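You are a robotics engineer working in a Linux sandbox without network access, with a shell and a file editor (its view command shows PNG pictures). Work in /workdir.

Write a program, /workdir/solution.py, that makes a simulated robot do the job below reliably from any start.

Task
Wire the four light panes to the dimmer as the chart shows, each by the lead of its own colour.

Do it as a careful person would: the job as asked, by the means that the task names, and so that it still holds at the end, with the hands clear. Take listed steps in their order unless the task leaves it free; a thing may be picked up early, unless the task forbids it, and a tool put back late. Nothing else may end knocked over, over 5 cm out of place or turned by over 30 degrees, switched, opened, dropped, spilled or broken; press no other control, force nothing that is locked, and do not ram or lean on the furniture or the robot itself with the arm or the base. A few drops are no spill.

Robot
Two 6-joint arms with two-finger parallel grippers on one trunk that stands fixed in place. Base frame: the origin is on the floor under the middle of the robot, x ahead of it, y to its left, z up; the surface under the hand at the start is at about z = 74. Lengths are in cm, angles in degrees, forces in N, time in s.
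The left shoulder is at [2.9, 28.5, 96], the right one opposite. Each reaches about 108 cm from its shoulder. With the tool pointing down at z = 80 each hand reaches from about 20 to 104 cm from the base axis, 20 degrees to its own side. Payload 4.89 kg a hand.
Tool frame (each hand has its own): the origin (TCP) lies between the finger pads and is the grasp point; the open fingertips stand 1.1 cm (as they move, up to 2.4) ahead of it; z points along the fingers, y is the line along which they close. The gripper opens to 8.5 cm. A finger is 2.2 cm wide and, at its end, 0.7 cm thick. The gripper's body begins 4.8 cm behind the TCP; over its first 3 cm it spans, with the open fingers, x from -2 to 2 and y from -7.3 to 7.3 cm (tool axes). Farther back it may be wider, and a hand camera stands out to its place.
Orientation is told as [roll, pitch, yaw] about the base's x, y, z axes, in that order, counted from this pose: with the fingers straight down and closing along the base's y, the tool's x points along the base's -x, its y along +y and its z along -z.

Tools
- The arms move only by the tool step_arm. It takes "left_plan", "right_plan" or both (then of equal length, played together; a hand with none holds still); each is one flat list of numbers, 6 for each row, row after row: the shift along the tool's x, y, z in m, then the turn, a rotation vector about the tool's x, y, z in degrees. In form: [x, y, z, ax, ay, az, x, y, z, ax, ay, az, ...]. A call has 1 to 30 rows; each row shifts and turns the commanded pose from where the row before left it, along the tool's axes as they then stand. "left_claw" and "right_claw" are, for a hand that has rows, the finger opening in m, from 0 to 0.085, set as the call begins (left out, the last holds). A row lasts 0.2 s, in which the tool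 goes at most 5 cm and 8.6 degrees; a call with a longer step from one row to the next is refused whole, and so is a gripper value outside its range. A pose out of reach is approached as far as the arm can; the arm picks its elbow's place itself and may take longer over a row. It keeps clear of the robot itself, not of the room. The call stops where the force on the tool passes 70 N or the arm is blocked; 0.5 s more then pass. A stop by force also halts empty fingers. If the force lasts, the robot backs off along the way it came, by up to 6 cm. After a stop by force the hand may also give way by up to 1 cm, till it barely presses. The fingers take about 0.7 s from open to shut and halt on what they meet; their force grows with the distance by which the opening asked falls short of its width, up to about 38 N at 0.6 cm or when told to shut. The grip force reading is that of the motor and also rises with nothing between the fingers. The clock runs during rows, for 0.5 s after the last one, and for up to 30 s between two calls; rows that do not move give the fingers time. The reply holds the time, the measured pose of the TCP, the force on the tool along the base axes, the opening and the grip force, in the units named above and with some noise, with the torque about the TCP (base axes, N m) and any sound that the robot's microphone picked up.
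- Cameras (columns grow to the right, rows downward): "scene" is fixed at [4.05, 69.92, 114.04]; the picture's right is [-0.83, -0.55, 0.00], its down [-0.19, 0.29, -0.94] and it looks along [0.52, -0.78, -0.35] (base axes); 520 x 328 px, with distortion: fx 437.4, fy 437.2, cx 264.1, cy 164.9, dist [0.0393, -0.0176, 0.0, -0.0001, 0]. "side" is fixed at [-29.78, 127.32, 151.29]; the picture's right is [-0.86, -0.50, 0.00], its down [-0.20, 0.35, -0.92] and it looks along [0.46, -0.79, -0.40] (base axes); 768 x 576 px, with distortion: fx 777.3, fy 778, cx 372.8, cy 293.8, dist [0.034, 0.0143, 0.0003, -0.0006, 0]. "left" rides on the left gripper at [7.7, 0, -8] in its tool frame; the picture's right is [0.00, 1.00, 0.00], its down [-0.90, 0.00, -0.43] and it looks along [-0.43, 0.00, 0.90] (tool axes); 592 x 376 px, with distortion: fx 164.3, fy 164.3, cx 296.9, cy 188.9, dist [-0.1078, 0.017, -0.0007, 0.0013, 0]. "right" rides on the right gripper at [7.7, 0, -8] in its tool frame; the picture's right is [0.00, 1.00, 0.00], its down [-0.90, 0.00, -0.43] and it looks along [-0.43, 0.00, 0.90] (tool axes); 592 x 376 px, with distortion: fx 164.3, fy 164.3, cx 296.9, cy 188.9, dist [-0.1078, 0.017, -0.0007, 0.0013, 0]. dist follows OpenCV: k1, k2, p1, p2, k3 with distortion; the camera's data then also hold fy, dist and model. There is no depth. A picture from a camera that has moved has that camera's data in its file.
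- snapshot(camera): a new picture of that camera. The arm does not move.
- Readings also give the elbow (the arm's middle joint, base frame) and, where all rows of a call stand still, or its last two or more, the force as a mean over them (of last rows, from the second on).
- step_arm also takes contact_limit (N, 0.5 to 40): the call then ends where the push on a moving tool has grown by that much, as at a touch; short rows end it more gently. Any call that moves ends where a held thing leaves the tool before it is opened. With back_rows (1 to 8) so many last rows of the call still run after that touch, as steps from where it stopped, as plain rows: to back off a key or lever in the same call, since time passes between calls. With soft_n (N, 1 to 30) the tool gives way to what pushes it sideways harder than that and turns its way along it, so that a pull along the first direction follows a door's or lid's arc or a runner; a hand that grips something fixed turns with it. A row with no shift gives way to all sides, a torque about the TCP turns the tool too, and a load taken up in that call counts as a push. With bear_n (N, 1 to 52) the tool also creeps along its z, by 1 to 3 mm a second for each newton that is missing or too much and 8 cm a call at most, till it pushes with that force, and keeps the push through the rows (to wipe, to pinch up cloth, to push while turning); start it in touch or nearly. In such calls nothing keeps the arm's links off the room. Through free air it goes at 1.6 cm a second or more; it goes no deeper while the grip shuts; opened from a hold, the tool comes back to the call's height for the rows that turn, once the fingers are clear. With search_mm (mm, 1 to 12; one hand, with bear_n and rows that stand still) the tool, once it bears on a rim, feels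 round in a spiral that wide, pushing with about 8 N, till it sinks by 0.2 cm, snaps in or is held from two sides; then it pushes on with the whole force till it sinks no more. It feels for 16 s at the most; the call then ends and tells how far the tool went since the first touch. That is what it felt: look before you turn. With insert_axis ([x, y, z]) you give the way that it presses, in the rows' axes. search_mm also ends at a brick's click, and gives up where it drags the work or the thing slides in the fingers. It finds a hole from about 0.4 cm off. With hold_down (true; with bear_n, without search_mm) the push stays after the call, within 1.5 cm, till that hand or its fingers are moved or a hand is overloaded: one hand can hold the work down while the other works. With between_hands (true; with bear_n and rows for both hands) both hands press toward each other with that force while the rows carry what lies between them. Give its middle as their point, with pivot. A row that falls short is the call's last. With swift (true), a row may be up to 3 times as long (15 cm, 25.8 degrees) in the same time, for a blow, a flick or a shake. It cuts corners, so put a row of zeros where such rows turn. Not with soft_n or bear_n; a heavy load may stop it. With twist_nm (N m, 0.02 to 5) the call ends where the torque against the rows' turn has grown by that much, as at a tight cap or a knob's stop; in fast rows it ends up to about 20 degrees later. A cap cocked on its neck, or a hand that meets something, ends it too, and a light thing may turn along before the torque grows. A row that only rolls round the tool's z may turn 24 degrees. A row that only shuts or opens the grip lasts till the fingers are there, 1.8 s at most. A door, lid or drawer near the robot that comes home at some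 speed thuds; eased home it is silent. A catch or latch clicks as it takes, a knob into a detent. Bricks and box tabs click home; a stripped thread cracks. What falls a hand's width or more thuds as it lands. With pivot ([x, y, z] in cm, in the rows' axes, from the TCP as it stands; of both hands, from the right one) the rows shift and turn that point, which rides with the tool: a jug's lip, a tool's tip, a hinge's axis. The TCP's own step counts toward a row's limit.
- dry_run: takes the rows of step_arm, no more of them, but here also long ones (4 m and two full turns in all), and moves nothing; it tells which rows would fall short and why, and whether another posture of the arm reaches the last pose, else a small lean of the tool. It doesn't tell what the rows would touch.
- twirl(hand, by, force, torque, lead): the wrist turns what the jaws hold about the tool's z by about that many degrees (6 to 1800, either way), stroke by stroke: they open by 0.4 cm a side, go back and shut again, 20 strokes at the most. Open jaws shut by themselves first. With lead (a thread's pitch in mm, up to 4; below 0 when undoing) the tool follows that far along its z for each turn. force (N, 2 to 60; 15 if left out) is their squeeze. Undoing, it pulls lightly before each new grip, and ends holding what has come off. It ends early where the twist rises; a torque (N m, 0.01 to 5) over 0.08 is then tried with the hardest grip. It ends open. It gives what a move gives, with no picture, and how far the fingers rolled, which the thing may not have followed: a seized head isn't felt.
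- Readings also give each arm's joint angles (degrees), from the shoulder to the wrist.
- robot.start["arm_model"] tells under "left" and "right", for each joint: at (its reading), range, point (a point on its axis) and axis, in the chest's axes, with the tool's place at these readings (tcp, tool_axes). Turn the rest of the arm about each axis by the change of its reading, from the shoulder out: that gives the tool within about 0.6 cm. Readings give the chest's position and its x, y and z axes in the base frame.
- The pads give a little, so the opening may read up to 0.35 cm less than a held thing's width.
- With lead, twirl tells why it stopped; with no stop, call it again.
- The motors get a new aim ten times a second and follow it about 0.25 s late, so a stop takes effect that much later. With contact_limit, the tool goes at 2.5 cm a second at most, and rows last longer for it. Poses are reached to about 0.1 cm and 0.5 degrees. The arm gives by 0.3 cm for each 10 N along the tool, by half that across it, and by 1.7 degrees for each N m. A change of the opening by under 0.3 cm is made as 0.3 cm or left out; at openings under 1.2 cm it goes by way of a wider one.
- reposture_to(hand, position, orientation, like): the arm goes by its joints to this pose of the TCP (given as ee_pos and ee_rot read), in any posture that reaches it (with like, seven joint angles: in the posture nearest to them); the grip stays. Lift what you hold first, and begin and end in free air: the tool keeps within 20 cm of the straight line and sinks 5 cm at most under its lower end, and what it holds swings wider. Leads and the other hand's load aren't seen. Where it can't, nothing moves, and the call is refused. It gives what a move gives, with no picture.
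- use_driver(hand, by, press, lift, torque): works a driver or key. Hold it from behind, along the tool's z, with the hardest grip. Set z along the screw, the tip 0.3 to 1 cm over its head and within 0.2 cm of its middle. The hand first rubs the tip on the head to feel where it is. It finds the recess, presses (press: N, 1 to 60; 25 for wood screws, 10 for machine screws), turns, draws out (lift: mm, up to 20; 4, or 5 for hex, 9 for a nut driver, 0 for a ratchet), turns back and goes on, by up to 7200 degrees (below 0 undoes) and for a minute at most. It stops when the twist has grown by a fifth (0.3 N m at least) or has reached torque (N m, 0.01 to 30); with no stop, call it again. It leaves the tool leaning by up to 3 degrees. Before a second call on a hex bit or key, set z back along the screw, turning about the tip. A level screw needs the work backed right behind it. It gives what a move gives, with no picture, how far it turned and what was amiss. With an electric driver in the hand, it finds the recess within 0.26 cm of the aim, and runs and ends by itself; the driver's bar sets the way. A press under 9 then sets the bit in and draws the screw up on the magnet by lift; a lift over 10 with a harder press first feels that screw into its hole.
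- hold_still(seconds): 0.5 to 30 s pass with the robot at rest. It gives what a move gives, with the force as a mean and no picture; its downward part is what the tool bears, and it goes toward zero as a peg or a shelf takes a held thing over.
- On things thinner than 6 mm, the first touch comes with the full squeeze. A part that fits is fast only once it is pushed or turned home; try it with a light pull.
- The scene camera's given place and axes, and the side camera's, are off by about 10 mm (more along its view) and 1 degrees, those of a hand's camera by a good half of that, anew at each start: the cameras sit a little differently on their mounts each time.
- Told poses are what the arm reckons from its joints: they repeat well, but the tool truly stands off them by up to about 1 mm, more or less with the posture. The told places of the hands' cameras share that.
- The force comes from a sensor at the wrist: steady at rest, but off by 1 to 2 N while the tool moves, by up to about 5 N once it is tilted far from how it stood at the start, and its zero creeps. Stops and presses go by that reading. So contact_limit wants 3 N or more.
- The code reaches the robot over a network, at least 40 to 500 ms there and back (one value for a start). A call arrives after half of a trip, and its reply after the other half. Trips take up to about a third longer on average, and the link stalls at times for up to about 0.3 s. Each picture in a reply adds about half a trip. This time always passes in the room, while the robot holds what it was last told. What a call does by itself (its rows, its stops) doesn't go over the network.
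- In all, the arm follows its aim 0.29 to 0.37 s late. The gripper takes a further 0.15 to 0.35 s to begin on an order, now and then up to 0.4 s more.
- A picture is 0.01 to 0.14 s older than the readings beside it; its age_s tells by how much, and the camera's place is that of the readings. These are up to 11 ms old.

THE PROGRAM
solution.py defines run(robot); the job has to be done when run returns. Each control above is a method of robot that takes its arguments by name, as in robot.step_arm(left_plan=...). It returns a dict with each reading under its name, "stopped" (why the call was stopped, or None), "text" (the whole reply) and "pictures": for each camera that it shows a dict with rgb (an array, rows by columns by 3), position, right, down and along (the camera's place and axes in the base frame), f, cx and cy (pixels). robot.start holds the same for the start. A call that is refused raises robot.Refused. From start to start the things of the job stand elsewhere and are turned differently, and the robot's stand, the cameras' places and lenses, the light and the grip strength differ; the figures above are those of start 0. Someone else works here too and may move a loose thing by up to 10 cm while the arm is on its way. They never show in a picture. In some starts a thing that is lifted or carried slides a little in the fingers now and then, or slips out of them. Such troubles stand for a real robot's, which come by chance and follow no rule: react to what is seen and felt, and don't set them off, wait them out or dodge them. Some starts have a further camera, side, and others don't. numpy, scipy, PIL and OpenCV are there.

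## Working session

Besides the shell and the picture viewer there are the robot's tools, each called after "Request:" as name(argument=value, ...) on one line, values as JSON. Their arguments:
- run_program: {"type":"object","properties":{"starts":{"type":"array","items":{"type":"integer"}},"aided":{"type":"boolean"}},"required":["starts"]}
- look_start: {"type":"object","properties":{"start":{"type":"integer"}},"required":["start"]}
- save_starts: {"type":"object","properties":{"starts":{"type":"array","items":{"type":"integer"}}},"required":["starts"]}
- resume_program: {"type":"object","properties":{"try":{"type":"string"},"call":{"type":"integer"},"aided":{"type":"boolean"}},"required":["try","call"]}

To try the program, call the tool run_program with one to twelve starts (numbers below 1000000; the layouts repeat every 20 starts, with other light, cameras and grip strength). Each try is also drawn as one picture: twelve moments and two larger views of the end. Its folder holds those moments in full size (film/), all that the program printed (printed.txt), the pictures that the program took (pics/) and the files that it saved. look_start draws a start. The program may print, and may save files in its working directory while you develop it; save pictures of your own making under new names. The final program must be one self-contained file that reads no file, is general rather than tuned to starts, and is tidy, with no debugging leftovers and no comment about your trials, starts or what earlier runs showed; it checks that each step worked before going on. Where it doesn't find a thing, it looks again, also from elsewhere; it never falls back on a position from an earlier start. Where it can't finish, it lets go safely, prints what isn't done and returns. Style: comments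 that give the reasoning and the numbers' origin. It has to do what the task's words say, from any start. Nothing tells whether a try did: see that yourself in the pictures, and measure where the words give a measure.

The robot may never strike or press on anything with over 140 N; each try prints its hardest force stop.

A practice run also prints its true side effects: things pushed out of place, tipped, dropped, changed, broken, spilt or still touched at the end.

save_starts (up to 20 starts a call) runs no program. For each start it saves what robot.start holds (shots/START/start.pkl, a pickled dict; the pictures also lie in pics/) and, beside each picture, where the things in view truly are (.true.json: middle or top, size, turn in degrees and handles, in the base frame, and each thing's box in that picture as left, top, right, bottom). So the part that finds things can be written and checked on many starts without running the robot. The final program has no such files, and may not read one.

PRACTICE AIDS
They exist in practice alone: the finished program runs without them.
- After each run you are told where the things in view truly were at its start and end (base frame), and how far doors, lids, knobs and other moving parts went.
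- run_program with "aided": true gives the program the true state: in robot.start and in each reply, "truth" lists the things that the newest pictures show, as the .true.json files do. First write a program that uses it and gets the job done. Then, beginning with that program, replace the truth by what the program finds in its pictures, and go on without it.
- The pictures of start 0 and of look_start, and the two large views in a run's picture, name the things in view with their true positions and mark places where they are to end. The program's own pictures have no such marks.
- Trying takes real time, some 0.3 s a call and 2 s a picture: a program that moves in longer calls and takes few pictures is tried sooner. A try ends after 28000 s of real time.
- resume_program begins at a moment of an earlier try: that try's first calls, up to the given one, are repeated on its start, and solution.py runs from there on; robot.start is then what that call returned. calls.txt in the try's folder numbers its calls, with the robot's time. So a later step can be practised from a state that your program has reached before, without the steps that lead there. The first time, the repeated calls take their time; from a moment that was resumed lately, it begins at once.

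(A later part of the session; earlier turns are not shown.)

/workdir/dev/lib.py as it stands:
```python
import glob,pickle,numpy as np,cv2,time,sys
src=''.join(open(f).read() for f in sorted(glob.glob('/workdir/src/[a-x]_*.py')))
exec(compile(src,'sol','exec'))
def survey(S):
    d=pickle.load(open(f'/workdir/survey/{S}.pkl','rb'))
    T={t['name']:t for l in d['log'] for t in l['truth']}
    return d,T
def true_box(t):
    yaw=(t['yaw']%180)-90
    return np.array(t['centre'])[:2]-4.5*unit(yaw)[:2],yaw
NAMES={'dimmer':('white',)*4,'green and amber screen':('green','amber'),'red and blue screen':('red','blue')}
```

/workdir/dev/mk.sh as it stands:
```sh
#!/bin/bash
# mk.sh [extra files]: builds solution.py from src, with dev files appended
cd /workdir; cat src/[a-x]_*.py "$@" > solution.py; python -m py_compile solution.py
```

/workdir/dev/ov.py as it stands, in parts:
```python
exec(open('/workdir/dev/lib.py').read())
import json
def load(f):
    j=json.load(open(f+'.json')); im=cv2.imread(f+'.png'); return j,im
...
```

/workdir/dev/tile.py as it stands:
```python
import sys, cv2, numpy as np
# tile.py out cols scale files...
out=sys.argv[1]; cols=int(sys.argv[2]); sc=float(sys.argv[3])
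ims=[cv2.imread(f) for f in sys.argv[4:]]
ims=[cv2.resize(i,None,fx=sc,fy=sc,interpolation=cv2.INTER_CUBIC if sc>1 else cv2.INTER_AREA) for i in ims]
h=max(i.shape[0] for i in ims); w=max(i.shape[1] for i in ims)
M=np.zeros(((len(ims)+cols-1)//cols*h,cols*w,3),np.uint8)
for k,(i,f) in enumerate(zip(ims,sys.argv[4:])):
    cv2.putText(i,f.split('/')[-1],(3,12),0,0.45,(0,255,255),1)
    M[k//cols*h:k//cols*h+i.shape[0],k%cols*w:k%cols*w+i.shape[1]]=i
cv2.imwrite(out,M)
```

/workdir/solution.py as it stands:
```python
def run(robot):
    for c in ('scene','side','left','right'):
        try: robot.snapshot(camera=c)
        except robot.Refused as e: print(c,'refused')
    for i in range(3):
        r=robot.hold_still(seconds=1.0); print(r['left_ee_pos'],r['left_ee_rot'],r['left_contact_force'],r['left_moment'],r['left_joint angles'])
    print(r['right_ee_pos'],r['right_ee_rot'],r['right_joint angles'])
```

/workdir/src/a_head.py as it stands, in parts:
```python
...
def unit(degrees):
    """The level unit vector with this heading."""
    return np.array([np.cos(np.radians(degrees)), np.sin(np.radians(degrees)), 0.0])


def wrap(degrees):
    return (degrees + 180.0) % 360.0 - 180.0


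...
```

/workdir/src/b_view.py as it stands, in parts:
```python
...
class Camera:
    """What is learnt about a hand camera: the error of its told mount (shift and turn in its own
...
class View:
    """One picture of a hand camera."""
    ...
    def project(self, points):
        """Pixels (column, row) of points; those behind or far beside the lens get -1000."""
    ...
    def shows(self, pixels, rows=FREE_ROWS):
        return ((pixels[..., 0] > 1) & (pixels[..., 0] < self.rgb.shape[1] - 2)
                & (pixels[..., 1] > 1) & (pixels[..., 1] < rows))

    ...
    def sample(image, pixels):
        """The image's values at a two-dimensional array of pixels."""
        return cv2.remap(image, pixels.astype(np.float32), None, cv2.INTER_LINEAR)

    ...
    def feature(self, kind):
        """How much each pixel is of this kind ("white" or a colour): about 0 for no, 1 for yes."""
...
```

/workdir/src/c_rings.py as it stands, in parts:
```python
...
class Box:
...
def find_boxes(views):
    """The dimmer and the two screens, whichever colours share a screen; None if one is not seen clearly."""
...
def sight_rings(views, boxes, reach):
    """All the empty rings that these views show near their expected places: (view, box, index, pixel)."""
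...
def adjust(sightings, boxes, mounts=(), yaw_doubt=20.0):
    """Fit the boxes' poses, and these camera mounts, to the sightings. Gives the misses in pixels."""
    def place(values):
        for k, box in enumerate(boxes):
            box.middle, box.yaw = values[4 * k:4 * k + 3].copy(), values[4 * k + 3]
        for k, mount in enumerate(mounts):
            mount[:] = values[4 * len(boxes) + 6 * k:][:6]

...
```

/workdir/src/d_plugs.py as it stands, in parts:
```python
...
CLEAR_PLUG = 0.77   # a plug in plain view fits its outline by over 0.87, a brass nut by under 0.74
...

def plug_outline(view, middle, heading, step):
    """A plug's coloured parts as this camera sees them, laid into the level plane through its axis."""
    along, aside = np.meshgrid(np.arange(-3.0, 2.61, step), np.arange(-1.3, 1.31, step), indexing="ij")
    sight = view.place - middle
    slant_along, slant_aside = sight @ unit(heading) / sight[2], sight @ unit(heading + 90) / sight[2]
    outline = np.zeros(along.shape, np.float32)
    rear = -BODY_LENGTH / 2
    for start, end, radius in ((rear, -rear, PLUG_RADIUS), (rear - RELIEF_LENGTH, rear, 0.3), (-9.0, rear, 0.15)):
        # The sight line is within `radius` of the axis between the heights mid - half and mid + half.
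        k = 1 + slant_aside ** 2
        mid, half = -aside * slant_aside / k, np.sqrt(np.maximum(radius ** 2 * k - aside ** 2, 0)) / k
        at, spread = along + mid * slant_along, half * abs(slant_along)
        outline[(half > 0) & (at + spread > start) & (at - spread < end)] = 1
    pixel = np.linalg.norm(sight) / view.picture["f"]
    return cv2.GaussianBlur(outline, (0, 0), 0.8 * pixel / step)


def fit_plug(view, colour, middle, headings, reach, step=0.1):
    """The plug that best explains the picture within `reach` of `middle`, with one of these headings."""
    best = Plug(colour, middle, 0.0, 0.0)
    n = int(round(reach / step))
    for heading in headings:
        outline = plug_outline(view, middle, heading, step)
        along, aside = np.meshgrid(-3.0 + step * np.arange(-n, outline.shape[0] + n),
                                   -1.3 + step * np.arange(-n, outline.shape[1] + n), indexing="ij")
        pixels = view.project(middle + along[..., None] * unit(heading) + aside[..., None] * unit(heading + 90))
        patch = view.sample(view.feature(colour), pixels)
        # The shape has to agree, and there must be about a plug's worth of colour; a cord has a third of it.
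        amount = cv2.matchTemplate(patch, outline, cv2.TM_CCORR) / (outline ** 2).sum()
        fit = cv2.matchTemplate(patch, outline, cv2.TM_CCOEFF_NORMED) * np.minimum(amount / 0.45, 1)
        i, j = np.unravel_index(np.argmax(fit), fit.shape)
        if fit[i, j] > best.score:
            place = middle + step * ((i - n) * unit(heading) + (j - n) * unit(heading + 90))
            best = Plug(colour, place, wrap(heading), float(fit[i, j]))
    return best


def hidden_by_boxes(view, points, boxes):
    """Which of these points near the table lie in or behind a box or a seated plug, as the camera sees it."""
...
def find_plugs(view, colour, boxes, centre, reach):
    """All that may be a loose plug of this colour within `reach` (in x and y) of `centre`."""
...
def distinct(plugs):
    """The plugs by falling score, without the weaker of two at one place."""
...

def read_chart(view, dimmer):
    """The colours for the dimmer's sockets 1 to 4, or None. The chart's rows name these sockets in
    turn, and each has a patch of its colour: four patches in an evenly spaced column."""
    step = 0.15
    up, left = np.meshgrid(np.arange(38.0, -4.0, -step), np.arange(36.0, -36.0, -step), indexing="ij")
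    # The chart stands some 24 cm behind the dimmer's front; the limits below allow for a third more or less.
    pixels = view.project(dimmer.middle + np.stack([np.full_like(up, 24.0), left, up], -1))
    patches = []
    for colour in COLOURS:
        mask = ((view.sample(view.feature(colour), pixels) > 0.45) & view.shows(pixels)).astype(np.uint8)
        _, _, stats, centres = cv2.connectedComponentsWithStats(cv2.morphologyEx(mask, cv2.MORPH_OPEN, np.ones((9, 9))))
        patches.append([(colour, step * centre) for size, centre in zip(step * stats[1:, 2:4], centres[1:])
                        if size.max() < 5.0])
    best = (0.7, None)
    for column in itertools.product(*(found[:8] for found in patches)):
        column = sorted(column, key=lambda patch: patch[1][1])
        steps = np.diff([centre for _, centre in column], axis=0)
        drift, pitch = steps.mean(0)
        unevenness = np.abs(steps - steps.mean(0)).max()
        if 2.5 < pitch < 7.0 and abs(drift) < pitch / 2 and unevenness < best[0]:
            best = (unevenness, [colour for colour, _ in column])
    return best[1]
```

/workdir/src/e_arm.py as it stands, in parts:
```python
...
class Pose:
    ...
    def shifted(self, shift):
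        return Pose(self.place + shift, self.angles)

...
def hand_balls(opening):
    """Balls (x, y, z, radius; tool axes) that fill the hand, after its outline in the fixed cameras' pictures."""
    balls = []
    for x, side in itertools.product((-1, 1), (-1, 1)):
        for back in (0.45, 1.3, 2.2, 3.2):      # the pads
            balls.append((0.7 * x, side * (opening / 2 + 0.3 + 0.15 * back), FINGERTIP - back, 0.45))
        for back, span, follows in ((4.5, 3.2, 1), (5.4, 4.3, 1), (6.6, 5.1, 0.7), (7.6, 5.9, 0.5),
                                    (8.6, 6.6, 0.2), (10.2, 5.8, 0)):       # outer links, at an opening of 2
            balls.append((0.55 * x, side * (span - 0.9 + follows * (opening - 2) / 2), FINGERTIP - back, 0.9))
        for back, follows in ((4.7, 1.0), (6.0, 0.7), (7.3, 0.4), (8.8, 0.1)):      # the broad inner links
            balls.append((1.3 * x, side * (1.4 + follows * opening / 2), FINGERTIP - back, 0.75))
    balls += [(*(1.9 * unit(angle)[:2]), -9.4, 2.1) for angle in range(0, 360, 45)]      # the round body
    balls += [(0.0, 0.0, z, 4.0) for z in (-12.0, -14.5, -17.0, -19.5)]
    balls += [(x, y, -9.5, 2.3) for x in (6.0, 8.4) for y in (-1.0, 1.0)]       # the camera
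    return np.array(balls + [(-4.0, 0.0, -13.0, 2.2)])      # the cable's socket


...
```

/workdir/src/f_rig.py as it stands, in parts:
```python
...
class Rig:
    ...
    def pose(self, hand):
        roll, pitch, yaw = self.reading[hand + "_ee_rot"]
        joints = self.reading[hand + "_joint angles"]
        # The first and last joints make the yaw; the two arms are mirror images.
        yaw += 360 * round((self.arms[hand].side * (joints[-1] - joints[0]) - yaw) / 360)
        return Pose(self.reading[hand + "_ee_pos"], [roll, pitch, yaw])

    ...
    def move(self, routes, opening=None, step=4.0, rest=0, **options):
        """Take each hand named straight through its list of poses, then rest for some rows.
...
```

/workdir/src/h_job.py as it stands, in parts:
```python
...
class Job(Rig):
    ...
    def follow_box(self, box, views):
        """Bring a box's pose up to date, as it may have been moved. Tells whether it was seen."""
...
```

```bash
cd /workdir; P=runs/011_start2/pics; python dev/tile.py /tmp/a.png 2 1.4 $P/412_left.png $P/417_left.png $P/545_right.png $P/550_right.png; grep -E "^< choose|free_spot|TROUBLE in (take|put_down)|claw.: 0.0}|thud" runs/011_start2/log.txt | tail -n 32 | cut -c1-150
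```

```text
  #301 t680/577 L 14r [54.95,7.97,85.72] [-33.2,-6.7,34.6] F[1.1,1.1,-3.0] g0.0 {'left_claw': 0.0} 
< choose Grasp(right blue [28.44,-12.36] h117 s0.96 sq=True cord=0.00 [28.55,-12.58,76.47] [0,0,117] o2.2) 
  #330 t744/646 R 1r [28.38,-12.50,76.48] [-0.2,0.3,116.9] F[0.0,0.6,1.2] g1.07 {'right_claw': 0.0} 
< free_spot [31.37,-12.45,76.47][0,0,117] 
< choose Grasp(right blue [31.29,-12.38] h116 s0.96 sq=True cord=0.00 [31.39,-12.60,76.47] [0,0,116] o2.2) 
  #351 t790/676 R 1r [31.18,-12.50,76.45] [0.1,0.0,115.4] F[0.0,0.5,0.9] g1.07 {'right_claw': 0.0} 
< free_spot [31.17,-12.49,76.47][0,0,116] 
< choose Grasp(left green [40.13,-8.70] h-52 s0.95 sq=False cord=0.50 [38.12,-6.08,76.47] [0,0,-52] o2.8) 
  #370 t833/703 L 1r [38.43,-6.05,76.49] [-0.3,0.2,-52.4] F[0.6,1.1,-0.5] g0.32 {'left_claw': 0.0} 
< free_spot [35.34,-9.04,76.47][0,0,-52] 
  #372 t841/718 L 1r [35.59,-9.05,84.82] [0.3,-0.2,-52.8] F[0.0,1.1,-1.7] g2.84 {'left_claw': np.float64(0.028000000000000004)}  heard: thud
! TROUBLE in put_down : the left hand did not arrive: stopped in row 6 (left hand): the force on the tool changed by as much as was asked; the command
< choose Grasp(left amber [41.31,-5.00] h-70 s0.89 sq=False cord=0.01 [40.20,-1.89,76.47] [0,0,-70] o2.8) 
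  #387 t869/735 L 1r [40.34,-1.87,76.75] [-0.1,-0.3,-70.4] F[0.3,0.8,1.7] g0.29 {'left_claw': 0.0} 
< free_spot [37.35,-1.84,76.47][0,0,-70] 
< choose Grasp(left amber [39.05,-5.16] h-74 s0.91 sq=False cord=0.18 [38.11,-2.00,76.47] [0,0,-74] o2.8) 
  #406 t912/775 L 1r [38.27,-2.33,76.54] [0.4,0.0,-73.5] F[0.3,0.7,-0.1] g0.61 {'left_claw': 0.0} 
< free_spot [38.30,-2.31,76.47][0,0,-74] 
< choose Grasp(left amber [40.29,-5.41] h-74 s0.91 sq=False cord=0.00 [39.35,-2.25,76.47] [0,0,-74] o2.8) 
  #424 t952/807 L 1r [39.57,-2.35,76.45] [0.4,-0.2,-73.6] F[0.2,0.6,0.6] g0.2 {'left_claw': 0.0} 
< free_spot [39.54,-2.35,76.47][0,0,-74] 
< choose Grasp(left amber [40.88,-5.55] h-76 s0.91 sq=False cord=0.00 [40.11,-2.34,76.47] [0,0,-76] o2.8) 
  #442 t992/834 L 1r [40.36,-2.73,76.50] [-0.1,0.3,-76.8] F[0.8,0.7,0.6] g0.61 {'left_claw': 0.0} 
< free_spot [40.37,-2.75,76.47][0,0,-76] 
< choose Grasp(left amber [42.37,-5.78] h-75 s0.89 sq=False cord=0.00 [41.52,-2.59,76.47] [0,0,-75] o2.8) 
  #460 t1032/858 L 1r [41.61,-2.53,76.45] [-0.1,0.4,-75.2] F[0.6,0.6,-0.6] g0.2 {'left_claw': 0.0} 
< free_spot [38.65,-2.51,76.47][0,0,-75] 
< choose Grasp(left amber [40.17,-5.96] h-84 s0.91 sq=False cord=0.00 [39.83,-2.68,76.47] [0,0,-84] o2.8) 
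  #478 t1074/887 L 1r [40.00,-2.67,76.48] [-0.1,0.3,-84.0] F[1.0,1.0,-0.5] g0.17 {'left_claw': 0.0} 
< free_spot [39.97,-2.61,76.47][0,0,-84] 
< choose Grasp(right amber [40.58,-6.12] h-93 s0.92 sq=True cord=0.00 [40.59,-5.87,76.47] [0,0,-93] o2.2) 
! TROUBLE in take : the fingers did not get down to the plug
```

View /tmp/a.png

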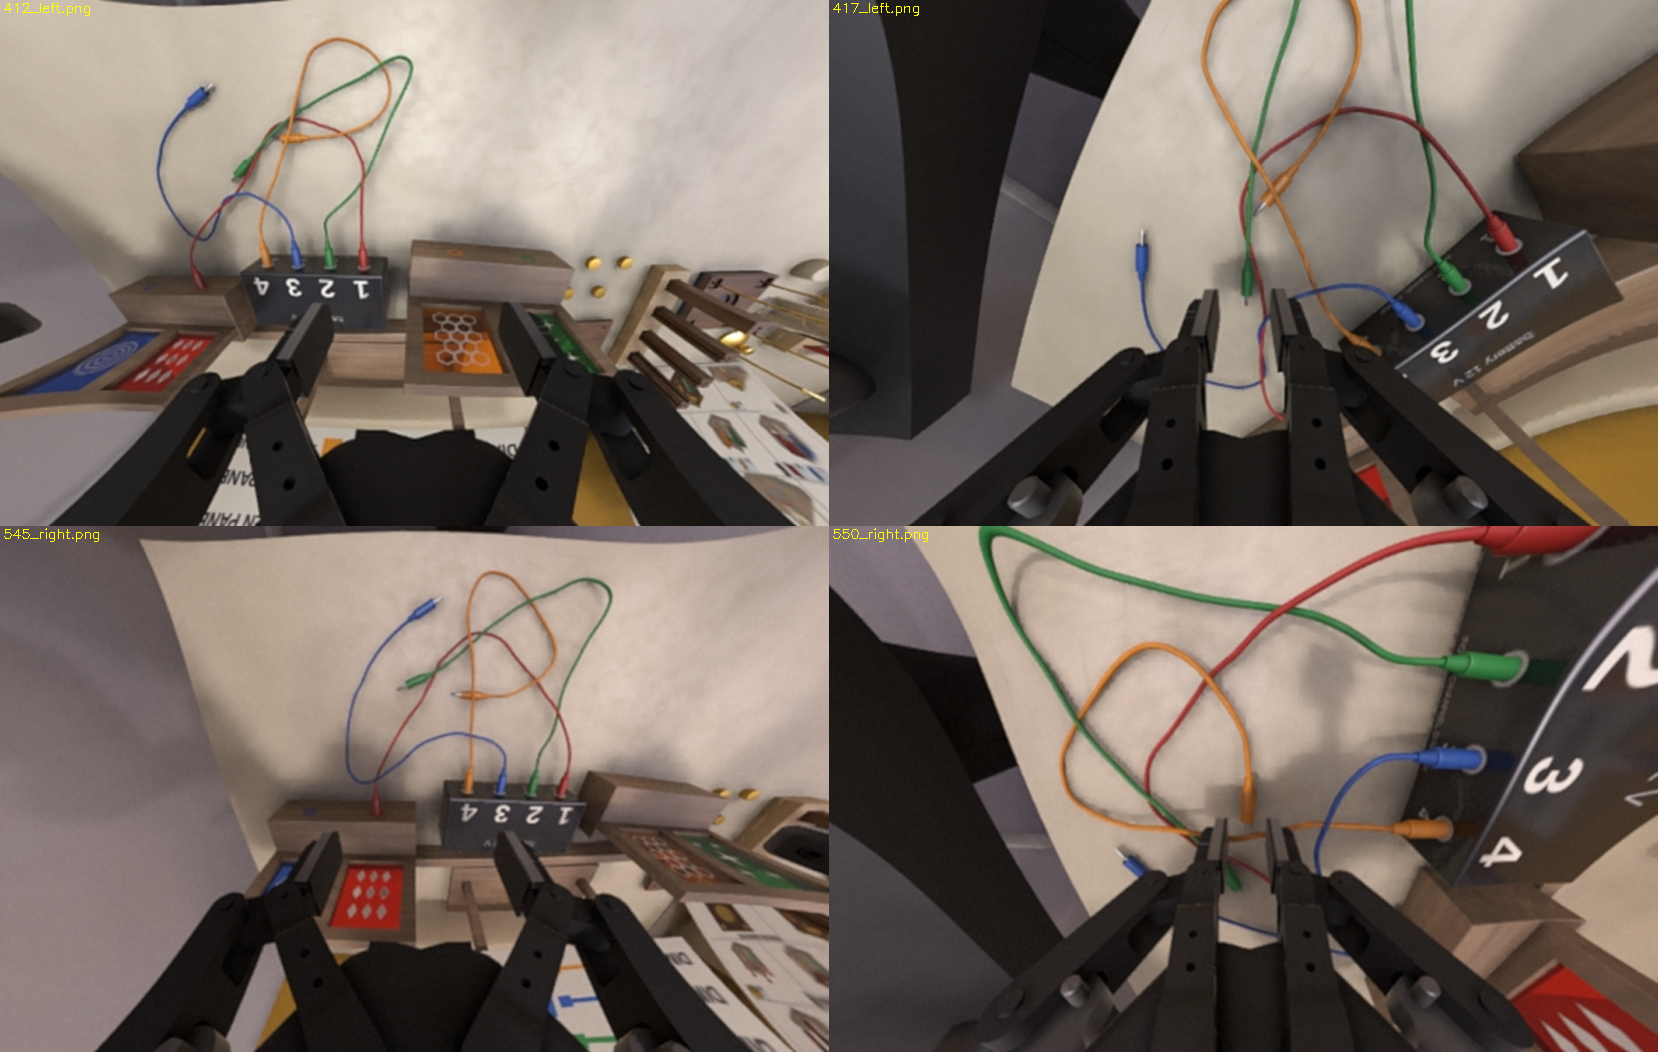

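```bash
cd /workdir; cat > dev/e3.py <<'EOF'

def run(robot):
    rig=Rig.__new__(Rig); rig.robot=robot; rig.reading=robot.start; rig.popped=False
    class A: 
        def __init__(s,side): s.side=side
    rig.arms={'left':A(1),'right':A(-1)}
    def show():
        r=rig.reading; print(r['left_ee_pos'],r['left_contact_force'],'|',r['right_ee_pos'],r['right_ee_rot'],r['right_contact_force'],r['stopped'],[l for l in r['text'].splitlines() if 'heard' in l])
    show()
    rig.move({'left':[rig.pose('left').shifted(1.7*unit(-0.9))]},step=0.08,contact_limit=17); show()
    rig.reading=robot.hold_still(seconds=1); show()
EOF
dev/mk.sh dev/e3.py
```

```text
(no output)
```

Request:
resume_program(try="runs/011_start0", call=95)

```text
start 0: the program ran to its end; ended at 190 s after 2 calls; force stops 1, the hardest at 70 N; side effects: lp dimmer is still touched; lp red lead b is still touched; picture: runs/013_start0/film.png
truly, at the start (base frame, cm): green lead middle [50.3, -19.3, 74.3]; green plug middle [45.2, -5.6, 74.5], turned -157.0 degrees; green plug middle [50.0, -4.9, 74.5], turned -173.0 degrees; amber lead middle [41.4, 29.2, 74.2]; amber plug middle [34.2, 16.6, 74.5], turned -8.0 degrees; amber plug middle [38.7, 14.9, 74.5], turned -16.0 degrees; red lead middle [43.6, 16.9, 74.2]; red plug middle [41.2, 2.5, 74.5], turned 38.0 degrees; red plug middle [45.4, 4.8, 74.5], turned 40.0 degrees; blue lead middle [44.3, -23.5, 74.3]; blue plug middle [35.6, -11.8, 74.5], turned 27.0 degrees; blue plug middle [40.0, -9.7, 74.5], turned 25.0 degrees; red and blue screen middle [64.3, -23.9, 83.9], turned -85.0 degrees; green and amber screen middle [65.6, 23.7, 83.9], turned -90.0 degrees; dimmer middle [64.1, -0.5, 77.3], turned -91.0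 degrees; wiring chart middle [84.9, 5.3, 91.3], turned -87.0 degrees
truly, at the end (base frame, cm): green lead middle [49.2, -11.4, 75.1]; green plug middle [44.4, -4.4, 74.6], turned -27.0 degrees; green plug middle [58.7, 2.0, 78.2], turned -91.0 degrees; amber lead middle [41.4, 29.2, 74.2]; amber plug middle [34.2, 16.6, 74.5], turned -8.0 degrees; amber plug middle [38.7, 14.9, 74.5], turned -16.0 degrees; red lead middle [47.0, 15.5, 74.9]; red plug middle [41.2, 2.4, 74.6], turned -153.0 degrees; red plug middle [58.9, 6.6, 78.2], turned 91.0 degrees; blue lead middle [44.4, -23.4, 74.3]; blue plug middle [35.6, -11.8, 74.5], turned 27.0 degrees; blue plug middle [40.1, -9.6, 74.6], turned 69.0 degrees; dimmer middle [64.3, -0.5, 77.3], turned -92.0 degrees; green and amber screen middle [65.6, 23.7, 83.9], turned -90.0 degrees; red and blue screen middle [64.3, -23.9, 83.9], turned -85.0 degrees; wiring chart middle [84.9, 5.3, 91.3], turned -87.0 degrees
[57.53, 6.9, 80.14] [-6.1, 1.2, -0.7] | [64.06, -3.56, 82.97] [-0.1, -0.1, -0.6] [-10.5, -5.8, 44.4] None []
[58.43, 6.93, 80.09] [-0.8, 1.9, 0.6] | [64.27, -3.54, 82.97] [-0.1, 0.0, -0.6] [-1.5, -0.7, 5.1] stopped in row 17 (right hand): the force on the tool passed its limit at 70 N (the readings are from after the stop); the commanded pose is now the measured one ['heard: snap']
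[58.43, 6.93, 80.09] [0.9, 1.4, -0.5] | [64.27, -3.54, 82.97] [-0.1, 0.0, -0.6] [-0.5, 0.0, 3.8] None []
```

```bash
cd /workdir; cat > dev/e3.py <<'EOF'

def run(robot):
    rig=Rig.__new__(Rig); rig.robot=robot; rig.reading=robot.start; rig.popped=False
    class A: 
        def __init__(s,side): s.side=side
    rig.arms={'left':A(1),'right':A(-1)}
    def show():
        r=rig.reading; print(r['left_ee_pos'][0],r['left_contact_force'],'|',r['right_ee_pos'],r['right_contact_force'],r['right_moment'],(r['stopped'] or '')[:60],[l for l in r['text'].splitlines() if 'heard' in l])
    show()
    for i in range(12):
        rig.move({'left':[rig.pose('left').shifted(0.13*unit(-0.9))]},step=0.07); show()
        if rig.reading['stopped']: break
EOF
dev/mk.sh dev/e3.py
```

```text
(no output)
```

Request:
resume_program(try="runs/011_start0", call=95)

```text
start 0: the program ran to its end; ended at 198 s after 12 calls; force stops 0; side effects: lp dimmer is still touched; lp red lead b is still touched; picture: runs/014_start0/film.png
truly, at the start (base frame, cm): green lead middle [50.3, -19.3, 74.3]; green plug middle [45.2, -5.6, 74.5], turned -157.0 degrees; green plug middle [50.0, -4.9, 74.5], turned -173.0 degrees; amber lead middle [41.4, 29.2, 74.2]; amber plug middle [34.2, 16.6, 74.5], turned -8.0 degrees; amber plug middle [38.7, 14.9, 74.5], turned -16.0 degrees; red lead middle [43.6, 16.9, 74.2]; red plug middle [41.2, 2.5, 74.5], turned 38.0 degrees; red plug middle [45.4, 4.8, 74.5], turned 40.0 degrees; blue lead middle [44.3, -23.5, 74.3]; blue plug middle [35.6, -11.8, 74.5], turned 27.0 degrees; blue plug middle [40.0, -9.7, 74.5], turned 25.0 degrees; red and blue screen middle [64.3, -23.9, 83.9], turned -85.0 degrees; green and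 amber screen middle [65.6, 23.7, 83.9], turned -90.0 degrees; dimmer middle [64.1, -0.5, 77.3], turned -91.0 degrees; wiring chart middle [84.9, 5.3, 91.3], turned -87.0 degrees
truly, at the end (base frame, cm): green lead middle [49.3, -11.3, 75.1]; green plug middle [44.4, -4.4, 74.6], turned -28.0 degrees; green plug middle [58.8, 2.0, 78.2], turned -91.0 degrees; amber lead middle [41.4, 29.2, 74.2]; amber plug middle [34.2, 16.6, 74.5], turned -8.0 degrees; amber plug middle [38.7, 14.9, 74.5], turned -16.0 degrees; red lead middle [47.0, 15.5, 74.9]; red plug middle [41.2, 2.4, 74.6], turned -153.0 degrees; red plug middle [58.9, 6.6, 78.2], turned 88.0 degrees; blue lead middle [44.4, -23.4, 74.3]; blue plug middle [35.6, -11.8, 74.5], turned 27.0 degrees; blue plug middle [40.1, -9.6, 74.6], turned 69.0 degrees; dimmer middle [64.3, -0.5, 77.3], turned -92.0 degrees; green and amber screen middle [65.6, 23.7, 83.9], turned -90.0 degrees; red and blue screen middle [64.3, -23.9, 83.9], turned -85.0 degrees; wiring chart middle [84.9, 5.3, 91.3], turned -87.0 degrees
57.53 [-6.1, 1.2, -0.7] | [64.06, -3.56, 82.97] [-10.5, -5.8, 44.4] [-0.13, 0.37, 0.02]  []
57.56 [-7.1, 1.2, -0.7] | [64.06, -3.56, 82.97] [-10.1, -6.1, 44.1] [-0.08, 0.41, -0.01]  []
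57.61 [-8.7, 0.7, -0.5] | [64.06, -3.56, 82.97] [-10.5, -5.6, 44.2] [-0.13, 0.32, 0.01]  []
57.69 [-11.5, 1.6, 0.1] | [64.07, -3.56, 82.97] [-10.2, -5.8, 44.0] [-0.1, 0.34, 0.0]  []
57.73 [-13.4, 1.7, 2.7] | [64.07, -3.56, 82.97] [-9.6, -5.2, 43.8] [-0.16, 0.36, 0.01]  []
58.11 [-8.3, 2.3, 1.6] | [64.07, -3.56, 82.97] [-10.2, -5.3, 44.7] [-0.17, 0.37, 0.0]  ['heard: snap']
58.16 [-9.0, 0.8, -0.6] | [64.07, -3.56, 82.97] [-10.3, -5.5, 44.0] [-0.14, 0.33, 0.02]  []
58.16 [-10.3, 0.8, -0.2] | [64.07, -3.56, 82.97] [-10.0, -5.1, 44.4] [-0.18, 0.36, 0.01]  []
58.18 [-15.2, 2.5, 2.7] | [64.07, -3.55, 82.97] [-9.3, -5.3, 43.5] [-0.15, 0.38, 0.01]  []
58.2 [-19.0, 3.4, 3.8] | [64.07, -3.55, 82.97] [-9.4, -5.3, 43.3] [-0.14, 0.31, 0.0]  []
58.42 [-12.3, 3.1, 0.1] | [64.17, -3.49, 82.98] [-8.5, -4.6, 45.4] [-0.14, 0.35, -0.01]  []
58.43 [-15.3, 4.3, 1.9] | [64.17, -3.5, 82.98] [-8.2, -4.3, 45.1] [-0.18, 0.4, 0.0]  []
58.44 [-19.3, 5.6, 2.8] | [64.17, -3.49, 82.98] [-7.7, -4.7, 44.9] [-0.12, 0.41, -0.02]  []
```

```bash
cd /workdir; cp -r src src_v1; python - <<'EOF'
p='src/e_arm.py'; s=open(p).read()
s=s.replace('''    return np.array(balls + [(-4.0, 0.0, -13.0, 2.2)])      # the cable's socket
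''','''    balls += [(-4.3, y, z, 2.3) for y in (-1.2, 1.2) for z in (-9.3, -12.0)]      # the block opposite it
    return np.array(balls)
''')
open(p,'w').write(s)

p='src/d_plugs.py'; s=open(p).read()
s=s.replace('''def plug_outline(view, middle, heading, step):
    """A plug's coloured parts as this camera sees them, laid into the level plane through its axis."""
    along, aside = np.meshgrid(np.arange(-3.0, 2.61, step), np.arange(-1.3, 1.31, step), indexing="ij")
''','''def plug_outline(view, middle, heading, step, front):
    """A plug's coloured parts as this camera sees them, laid into the level plane through its axis:
    from 3 cm behind its middle to `front` ahead of it."""
    along, aside = np.meshgrid(np.arange(-3.0, front + 0.01, step), np.arange(-1.3, 1.31, step), indexing="ij")
''')
s=s.replace("def fit_plug(view, colour, middle, headings, reach, step=0.1):","def fit_plug(view, colour, middle, headings, reach, step=0.1, front=2.6):")
s=s.replace("outline = plug_outline(view, middle, heading, step)","outline = plug_outline(view, middle, heading, step, front)")
s=s.replace('''def read_chart(view, dimmer):''','''def sticking_out(views, box, index, colour):
    """How far a plug of this colour stands out of the socket beyond its seat; None if none is seen in it."""
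    seat = box.at(-BODY_LENGTH / 2, box.offsets[index])
    view = min(views, key=lambda view: np.linalg.norm(view.place - seat))
    # Only the plug's rear is matched, since a screen's ring is of the same colour as its front.
    plug = fit_plug(view, colour, seat - 0.6 * unit(box.yaw), box.yaw + np.arange(-4, 5, 4), 1.1, 0.05, front=0.2)
    shift = plug.middle - seat
    return -shift @ unit(box.yaw) if plug.score > CLEAR_PLUG and abs(shift @ unit(box.yaw + 90)) < 0.6 else None


class Cords:
    """The cords within `reach` of a plug, but for its own end, as two maps: those on the table and
    those above it. A point in space holds a cord only if all the pictures show that colour there."""

    STEP = 0.15

    def __init__(self, views, boxes, plug, reach):
        self.corner = plug.middle[:2] - reach
        span = np.arange(0, 2 * reach, self.STEP)
        heights = np.arange(0.15, SOCKET_HEIGHT + 0.3, 0.3)     # no cord hangs higher than the sockets
        z, x, y = np.meshgrid(TABLE_Z + heights, self.corner[0] + span, self.corner[1] + span, indexing="ij")
        points = np.stack([x, y, z], -1).reshape(-1, len(span), 3)
        filled = {colour: np.ones(points.shape[:2], bool) for colour in COLOURS}
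        witnesses = np.zeros(points.shape[:2], int)
        for view in views:
            pixels, sight = view.project(points), view.place - points
            # A picture tells nothing where a box is in the line of sight: the wood passes for red or amber.
            behind = points - sight * (points[..., 2:] - TABLE_Z) / sight[..., 2:]
            tells = view.shows(pixels) & ~hidden_by_boxes(view, behind, boxes)
            witnesses += tells
            across = np.cross(sight, unit(plug.heading))
            own = np.abs(((points - plug.middle) * across).sum(-1)) < (PLUG_RADIUS + 0.4) * np.linalg.norm(across, axis=-1)
            for colour in COLOURS:
                # Widening the cords by a pixel allows for the cameras' errors.
                seen = view.sample(cv2.dilate(view.feature(colour), np.ones((2, 2))), pixels + 0.5) > 0.22
                if abs(wrap(COLOURS[colour][0] - COLOURS[plug.colour][0])) < 45:    # a plug's rim may take a near hue
                    seen &= ~own
                filled[colour] &= seen | ~tells
        filled = np.any(list(filled.values()), axis=0).reshape(z.shape)
        witnesses = witnesses.reshape(z.shape)
        self.low = (filled & (witnesses > 0))[0]
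        # One picture alone cannot tell heights; and seen from two, a cord on the table blurs up to about 1 cm.
        self.high = (filled & (witnesses > 1))[heights > 1.0].any(0)

    def under(self, place, yaw, half_length, half_width):
        """About how many cm of cord lie on the table in this rectangle, and how many hang over it."""
        along, aside = np.meshgrid(np.arange(-half_length, half_length, 0.1), np.arange(-half_width, half_width, 0.1))
        points = place[:2] + along[..., None] * unit(yaw)[:2] + aside[..., None] * unit(yaw + 90)[:2]
        i, j = np.clip(np.round((points - self.corner) / self.STEP).astype(int), 0, len(self.low) - 1).T
        return [cells[i, j].sum() * 0.1 ** 2 / 0.6 for cells in (self.low, self.high)]     # a cord maps 0.6 cm wide


def read_chart(view, dimmer):''')
open(p,'w').write(s)
EOF
cat > dev/rp.py <<'EOF'
# rebuilds calibrated views of a run from its pictures
exec(open('/workdir/dev/lib.py').read())
import json,os,re
def pic(f):
    j=json.load(open(f[:-4]+'.json')); j['rgb']=cv2.imread(f)[...,::-1].copy(); return j
def load_run(run):
    fs=[f for f in sorted(glob.glob(f'/workdir/runs/{run}/pics/*.png')) if not os.path.basename(f).startswith('000') and ('left' in f or 'right' in f)]
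    calls=[int(m.group(1)) for m in re.finditer(r'#(\d+) snap',open(f'/workdir/runs/{run}/log.txt').read())]
    assert len(calls)==len(fs),(len(calls),len(fs))
    cams={h:Camera() for h in HANDS}
    V=[View(pic(f),cams['left' if 'left' in f else 'right']) for f in fs]
    for v,c,f in zip(V,calls,fs): v.call=c; v.file=f
    L=open(f'/workdir/runs/{run}/log.txt').read()
    n=len(re.findall(r'#\d+ snap',L[:L.index('< calibrate True')]))
    boxes=find_boxes(V[2:4]); 
    for reach in (2.0,.6): adjust(sight_rings(V[2:n],boxes,reach),boxes,[c.mount for c in cams.values()])
    # look_overs
    out=[]
    for m in re.finditer(r'#(\d+) snap left\n  #\d+ snap right\n((?:< follow_box.*\n){3})(?:.*\n){2}  #(\d+) snap left',L):
        a,b=int(m.group(1)),int(m.group(3)); bs=[]
        for bx,l in zip(boxes,m.group(2).splitlines()):
            g=re.search(r'Box\((\w+) \[(.*?)\] (\S+) \[(.*)\]',l); k=[x for x in boxes if x.kinds[0]==g.group(1)][0]
            B=Box(k.kinds,eval(g.group(2)),float(g.group(3)))
            for i in eval('['+g.group(4)+']'): B.plugged[i]=['red','green','blue','amber'][i] if B.is_dimmer else B.kinds[i]
            bs.append(B)
        out.append(([v for v in V if v.call in (a,a+1,b,b+1)],bs))
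    return out
EOF
cat > dev/t7.py <<'EOF'
exec(open('/workdir/dev/rp.py').read())
res=[];fp=[]
for run in sys.argv[1:]:
    for views,boxes in load_run(run):
        for B in boxes:
            for i in range(len(B.kinds)):
                c=['red','green','blue','amber'][i] if B.is_dimmer else B.kinds[i]
                o=sticking_out(views[2:],B,i,c)
                if i in B.plugged:
                    res.append((B.is_dimmer,np.nan if o is None else o))
                    if o is None or abs(o)>.3: print(run,views[2].call,B.kinds,i,o)
                elif o is not None: print('FALSE',run,views[2].call,B.kinds,i,o)
res=np.array(res)
for d in (0,1): x=res[res[:,0]==d,1]; print(d,len(x),np.isnan(x).sum(),np.nanmean(x).round(2),np.nanstd(x).round(2),np.nanmin(x).round(2),np.nanmax(x).round(2))
EOF
python dev/t7.py 011_start0 011_start1 011_start2 011_start3
```

```text
011_start0 74 ('white', 'white', 'white', 'white') 1 -0.34071020037241834
011_start0 107 ('white', 'white', 'white', 'white') 0 -0.3407102003724178
011_start0 107 ('white', 'white', 'white', 'white') 1 -0.3499999999999968
011_start0 140 ('white', 'white', 'white', 'white') 0 -0.30000000000000143
011_start0 172 ('white', 'white', 'white', 'white') 3 1.5000000000000018
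011_start0 172 ('green', 'amber') 0 0.3575846348094518
011_start0 204 ('white', 'white', 'white', 'white') 1 -0.3407102003724213
011_start0 204 ('white', 'white', 'white', 'white') 3 1.4500000000000046
011_start0 204 ('green', 'amber') 0 0.4573410398354331
011_start0 236 ('white', 'white', 'white', 'white') 3 1.400000000000006
011_start0 236 ('green', 'amber') 0 0.596512176312794
011_start0 236 ('green', 'amber') 1 1.3999999999999975
011_start0 254 ('white', 'white', 'white', 'white') 0 -0.3407102003724142
011_start0 254 ('white', 'white', 'white', 'white') 1 -0.39058840288541297
011_start0 254 ('white', 'white', 'white', 'white') 3 1.7000000000000015
011_start0 254 ('green', 'amber') 0 0.3999999999999981
011_start0 254 ('green', 'amber') 1 1.449999999999994
011_start0 292 ('white', 'white', 'white', 'white') 1 -0.4404666053984047
011_start0 292 ('green', 'amber') 0 0.6429025551385739
011_start0 292 ('green', 'amber') 1 1.3999999999999966
011_start0 324 ('white', 'white', 'white', 'white') 1 -0.39407622657261826
011_start0 324 ('white', 'white', 'white', 'white') 3 1.7000000000000015
011_start0 324 ('green', 'amber') 0 0.4468775687738149
011_start0 324 ('green', 'amber') 1 1.2000000000000006
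011_start0 342 ('white', 'white', 'white', 'white') 0 -0.34999999999999876
011_start0 342 ('white', 'white', 'white', 'white') 1 -0.3407102003724213
011_start0 342 ('white', 'white', 'white', 'white') 3 1.6500000000000037
011_start0 342 ('green', 'amber') 0 0.5466339737998033
011_start0 342 ('green', 'amber') 1 1.3999999999999975
011_start0 374 ('white', 'white', 'white', 'white') 3 1.5500000000000007
011_start0 374 ('green', 'amber') 0 0.5002435949740164
011_start0 374 ('green', 'amber') 1 1.35
011_start1 248 ('white', 'white', 'white', 'white') 3 0.7999999999999987
011_start1 334 ('white', 'white', 'white', 'white') 0 -0.5000000000000064
011_start1 334 ('white', 'white', 'white', 'white') 1 -0.3476858477468363
011_start1 334 ('white', 'white', 'white', 'white') 2 -0.30000000000000526
011_start1 355 ('white', 'white', 'white', 'white') 0 -0.5000000000000064
011_start1 355 ('white', 'white', 'white', 'white') 1 -0.4500000000000045
011_start1 376 ('white', 'white', 'white', 'white') 0 -0.4000000000000023
011_start1 376 ('white', 'white', 'white', 'white') 1 -0.497320455285808
011_start1 409 ('white', 'white', 'white', 'white') 0 -0.5008082789730192
011_start1 409 ('white', 'white', 'white', 'white') 1 -0.4500000000000045
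011_start1 409 ('white', 'white', 'white', 'white') 3 0.69975640502598
011_start1 409 ('green', 'amber') 1 0.6999999999999984
011_start1 430 ('white', 'white', 'white', 'white') 0 -0.3000000000000051
011_start1 430 ('white', 'white', 'white', 'white') 1 -0.497320455285808
011_start1 430 ('green', 'amber') 1 0.5999999999999991
011_start2 179 ('red', 'blue') 0 0.7102198760876005
011_start2 205 ('red', 'blue') 0 0.8598544836265745
011_start2 237 ('white', 'white', 'white', 'white') 3 0.350000000000005
011_start2 263 ('white', 'white', 'white', 'white') 3 0.3500000000000034
011_start2 263 ('red', 'blue') 0 0.9062448624523645
011_start2 289 ('white', 'white', 'white', 'white') 3 0.4000000000000006
011_start2 321 ('white', 'white', 'white', 'white') 3 0.350000000000005
011_start2 342 ('white', 'white', 'white', 'white') 3 0.3000000000000006
011_start2 363 ('white', 'white', 'white', 'white') 3 0.3499999999999995
011_start2 380 ('white', 'white', 'white', 'white') 3 0.3499999999999995
011_start2 398 ('white', 'white', 'white', 'white') 3 0.4000000000000022
011_start2 417 ('white', 'white', 'white', 'white') 3 0.3499999999999995
011_start2 435 ('white', 'white', 'white', 'white') 3 0.3499999999999995
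011_start2 453 ('white', 'white', 'white', 'white') 3 0.3499999999999995
011_start2 471 ('white', 'white', 'white', 'white') 3 0.3499999999999995
011_start2 489 ('white', 'white', 'white', 'white') 3 0.3499999999999995
011_start3 73 ('white', 'white', 'white', 'white') 0 -0.3000000000000024
011_start3 106 ('white', 'white', 'white', 'white') 0 -0.34999999999999687
011_start3 106 ('white', 'white', 'white', 'white') 1 -0.4903448079113924
011_start3 138 ('white', 'white', 'white', 'white') 0 -0.3500000000000002
011_start3 138 ('white', 'white', 'white', 'white') 1 -0.4903448079113903
011_start3 159 ('white', 'white', 'white', 'white') 1 -0.3999999999999996
011_start3 191 ('white', 'white', 'white', 'white') 1 -0.4500000000000003
011_start3 191 ('white', 'white', 'white', 'white') 3 0.4573410398354372
011_start3 191 ('red', 'blue') 0 -0.3999999999999969
011_start3 223 ('white', 'white', 'white', 'white') 0 -0.4000000000000024
011_start3 223 ('white', 'white', 'white', 'white') 1 -0.4500000000000003
011_start3 223 ('white', 'white', 'white', 'white') 3 0.3540968111222476
011_start3 256 ('white', 'white', 'white', 'white') 0 -0.4500000000000003
011_start3 256 ('white', 'white', 'white', 'white') 1 -0.4500000000000003
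011_start3 256 ('white', 'white', 'white', 'white') 3 0.4573410398354372
011_start3 274 ('white', 'white', 'white', 'white') 0 -0.35000000000000075
011_start3 274 ('white', 'white', 'white', 'white') 1 -0.500000000000002
011_start3 274 ('white', 'white', 'white', 'white') 3 0.5072192423484299
011_start3 295 ('white', 'white', 'white', 'white') 1 -0.4500000000000003
011_start3 295 ('white', 'white', 'white', 'white') 3 0.4573410398354372
011_start3 316 ('white', 'white', 'white', 'white') 0 -0.3999999999999986
011_start3 316 ('white', 'white', 'white', 'white') 1 -0.4500000000000003
011_start3 316 ('white', 'white', 'white', 'white') 3 0.4573410398354372
011_start3 337 ('white', 'white', 'white', 'white') 0 -0.35000000000000075
011_start3 337 ('white', 'white', 'white', 'white') 1 -0.4500000000000003
011_start3 337 ('white', 'white', 'white', 'white') 3 0.4074628373224447
011_start3 358 ('white', 'white', 'white', 'white') 0 -0.35000000000000075
011_start3 358 ('white', 'white', 'white', 'white') 1 -0.500000000000002
011_start3 358 ('white', 'white', 'white', 'white') 3 0.35758463480945213
011_start3 379 ('white', 'white', 'white', 'white') 1 -0.4903448079113929
011_start3 379 ('white', 'white', 'white', 'white') 3 0.4074628373224447
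011_start3 400 ('white', 'white', 'white', 'white') 0 -0.35000000000000075
011_start3 400 ('white', 'white', 'white', 'white') 1 -0.4500000000000003
011_start3 400 ('white', 'white', 'white', 'white') 3 0.4074628373224447
011_start3 418 ('white', 'white', 'white', 'white') 0 -0.35000000000000075
011_start3 418 ('white', 'white', 'white', 'white') 1 -0.500000000000002
011_start3 418 ('white', 'white', 'white', 'white') 3 0.4573410398354372
011_start3 439 ('white', 'white', 'white', 'white') 1 -0.4500000000000003
011_start3 439 ('white', 'white', 'white', 'white') 3 0.4074628373224447
011_start3 439 ('red', 'blue') 0 -0.3999999999999969
0 60 0 0.22 0.5 -0.4 1.45
1 181 0 -0.06 0.42 -0.5 1.7
```

```bash
cd /workdir; python - <<'EOF'
p='src/d_plugs.py'; s=open(p).read()
s=s.replace('''def plug_outline(view, middle, heading, step, front):
    """A plug's coloured parts as this camera sees them, laid into the level plane through its axis:
    from 3 cm behind its middle to `front` ahead of it."""
    along, aside = np.meshgrid(np.arange(-3.0, front + 0.01, step), np.arange(-1.3, 1.31, step), indexing="ij")
''','''def plug_outline(view, middle, heading, step):
    """A plug's coloured parts as this camera sees them, laid into the level plane through its axis."""
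    along, aside = np.meshgrid(np.arange(-3.0, 2.61, step), np.arange(-1.3, 1.31, step), indexing="ij")
''')
s=s.replace("def fit_plug(view, colour, middle, headings, reach, step=0.1, front=2.6):","def fit_plug(view, colour, middle, headings, reach, step=0.1):")
s=s.replace("outline = plug_outline(view, middle, heading, step, front)","outline = plug_outline(view, middle, heading, step)")
a=s.index('def sticking_out'); b=s.index('class Cords')
s=s[:a]+'''def plug_in_socket(views, box, index, colour):
    """How clearly all these pictures show a plug of this colour in the socket, home or part way in."""
    # From 1.5 to 2.5 cm in front of the socket there is the plug's body in either case.
    points = np.array([[box.at(-out, box.offsets[index] + aside) for out in (1.5, 2.0, 2.5)] for aside in (-0.3, 0, 0.3)])
    return min(np.median(view.sample(view.feature(colour), view.project(points))) for view in views)


'''+s[b:]
open(p,'w').write(s)
EOF
cat > dev/t7.py <<'EOF'
exec(open('/workdir/dev/rp.py').read())
res=[];tiles=[]
for run in sys.argv[1:]:
    seen=[]
    for views,boxes in load_run(run):
        for B in boxes:
            for i in range(len(B.kinds)):
                c=['red','green','blue','amber'][i] if B.is_dimmer else B.kinds[i]
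                res.append((i in B.plugged,plug_in_socket(views[2:],B,i,c),plug_in_socket(views,B,i,c)))
        if not any(B.plugged for B in boxes): continue
        for c in COLOURS:
            for p in distinct([p for v in views[2:] for p in find_plugs(v,c,boxes,v.place,36) if p.score>CLEAR_PLUG]):
                t=time.time(); C=Cords(views,boxes,p,7.0); t=time.time()-t
                u=C.under(p.middle+.25*unit(p.heading),p.heading,1.9,1.9)
                near=C.under(p.middle,p.heading,2.5,3.2)
                key=(c,*np.round(p.middle[:2]),round(u[0]),round(u[1]))
                if sum(near)<1 or key in seen: continue
                seen.append(key)
                v=min(views[2:],key=lambda v:np.linalg.norm(v.place-p.middle))
                sp=np.arange(0,14,.05); X,Y=np.meshgrid(C.corner[0]+sp,C.corner[1]+sp,indexing='ij')
                im=v.sample(v.rgb,v.project(np.stack([X,Y,np.full_like(X,74.3)],-1)))[...,::-1].clip(0,255).astype(np.uint8).copy()
                for M,col in ((C.low,(0,0,0)),(C.high,(255,0,255))):
                    cs,_=cv2.findContours(cv2.resize(M.astype(np.uint8),None,fx=3,fy=3,interpolation=cv2.INTER_NEAREST),cv2.RETR_LIST,cv2.CHAIN_APPROX_NONE); cv2.drawContours(im,cs,-1,col,1)
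                R=np.array([(p.middle+(.25+a)*unit(p.heading)+b*unit(p.heading+90))[:2] for a,b in((-1.9,-1.9),(1.9,-1.9),(1.9,1.9),(-1.9,1.9))])
                cv2.polylines(im,[((R-C.corner)/.05)[:,::-1].astype(np.int32)],True,(255,255,255),1)
                cv2.putText(im,f'{run[-1]}#{v.call} lo{u[0]:.1f} hi{u[1]:.1f} {t:.1f}s',(3,14),0,.5,(0,0,0),1); tiles.append(im)
res=np.array(res)
for d in (0,1): x=res[res[:,0]==d]; print(d,len(x),x[:,1].min().round(2),x[:,1].max().round(2),x[:,2].min().round(2),x[:,2].max().round(2))
print(len(tiles)); tiles=tiles[:30]; tiles+=[tiles[0]*0]*(-len(tiles)%6)
cv2.imwrite('/tmp/a.png',np.vstack([np.hstack(tiles[i:i+6]) for i in range(0,len(tiles),6)]))
EOF
python dev/t7.py 011_start0 011_start1 011_start2 011_start3
```

```text
0 271 0.0 0.34 0.0 0.34
1 241 0.47 1.08 0.47 1.08
93
```

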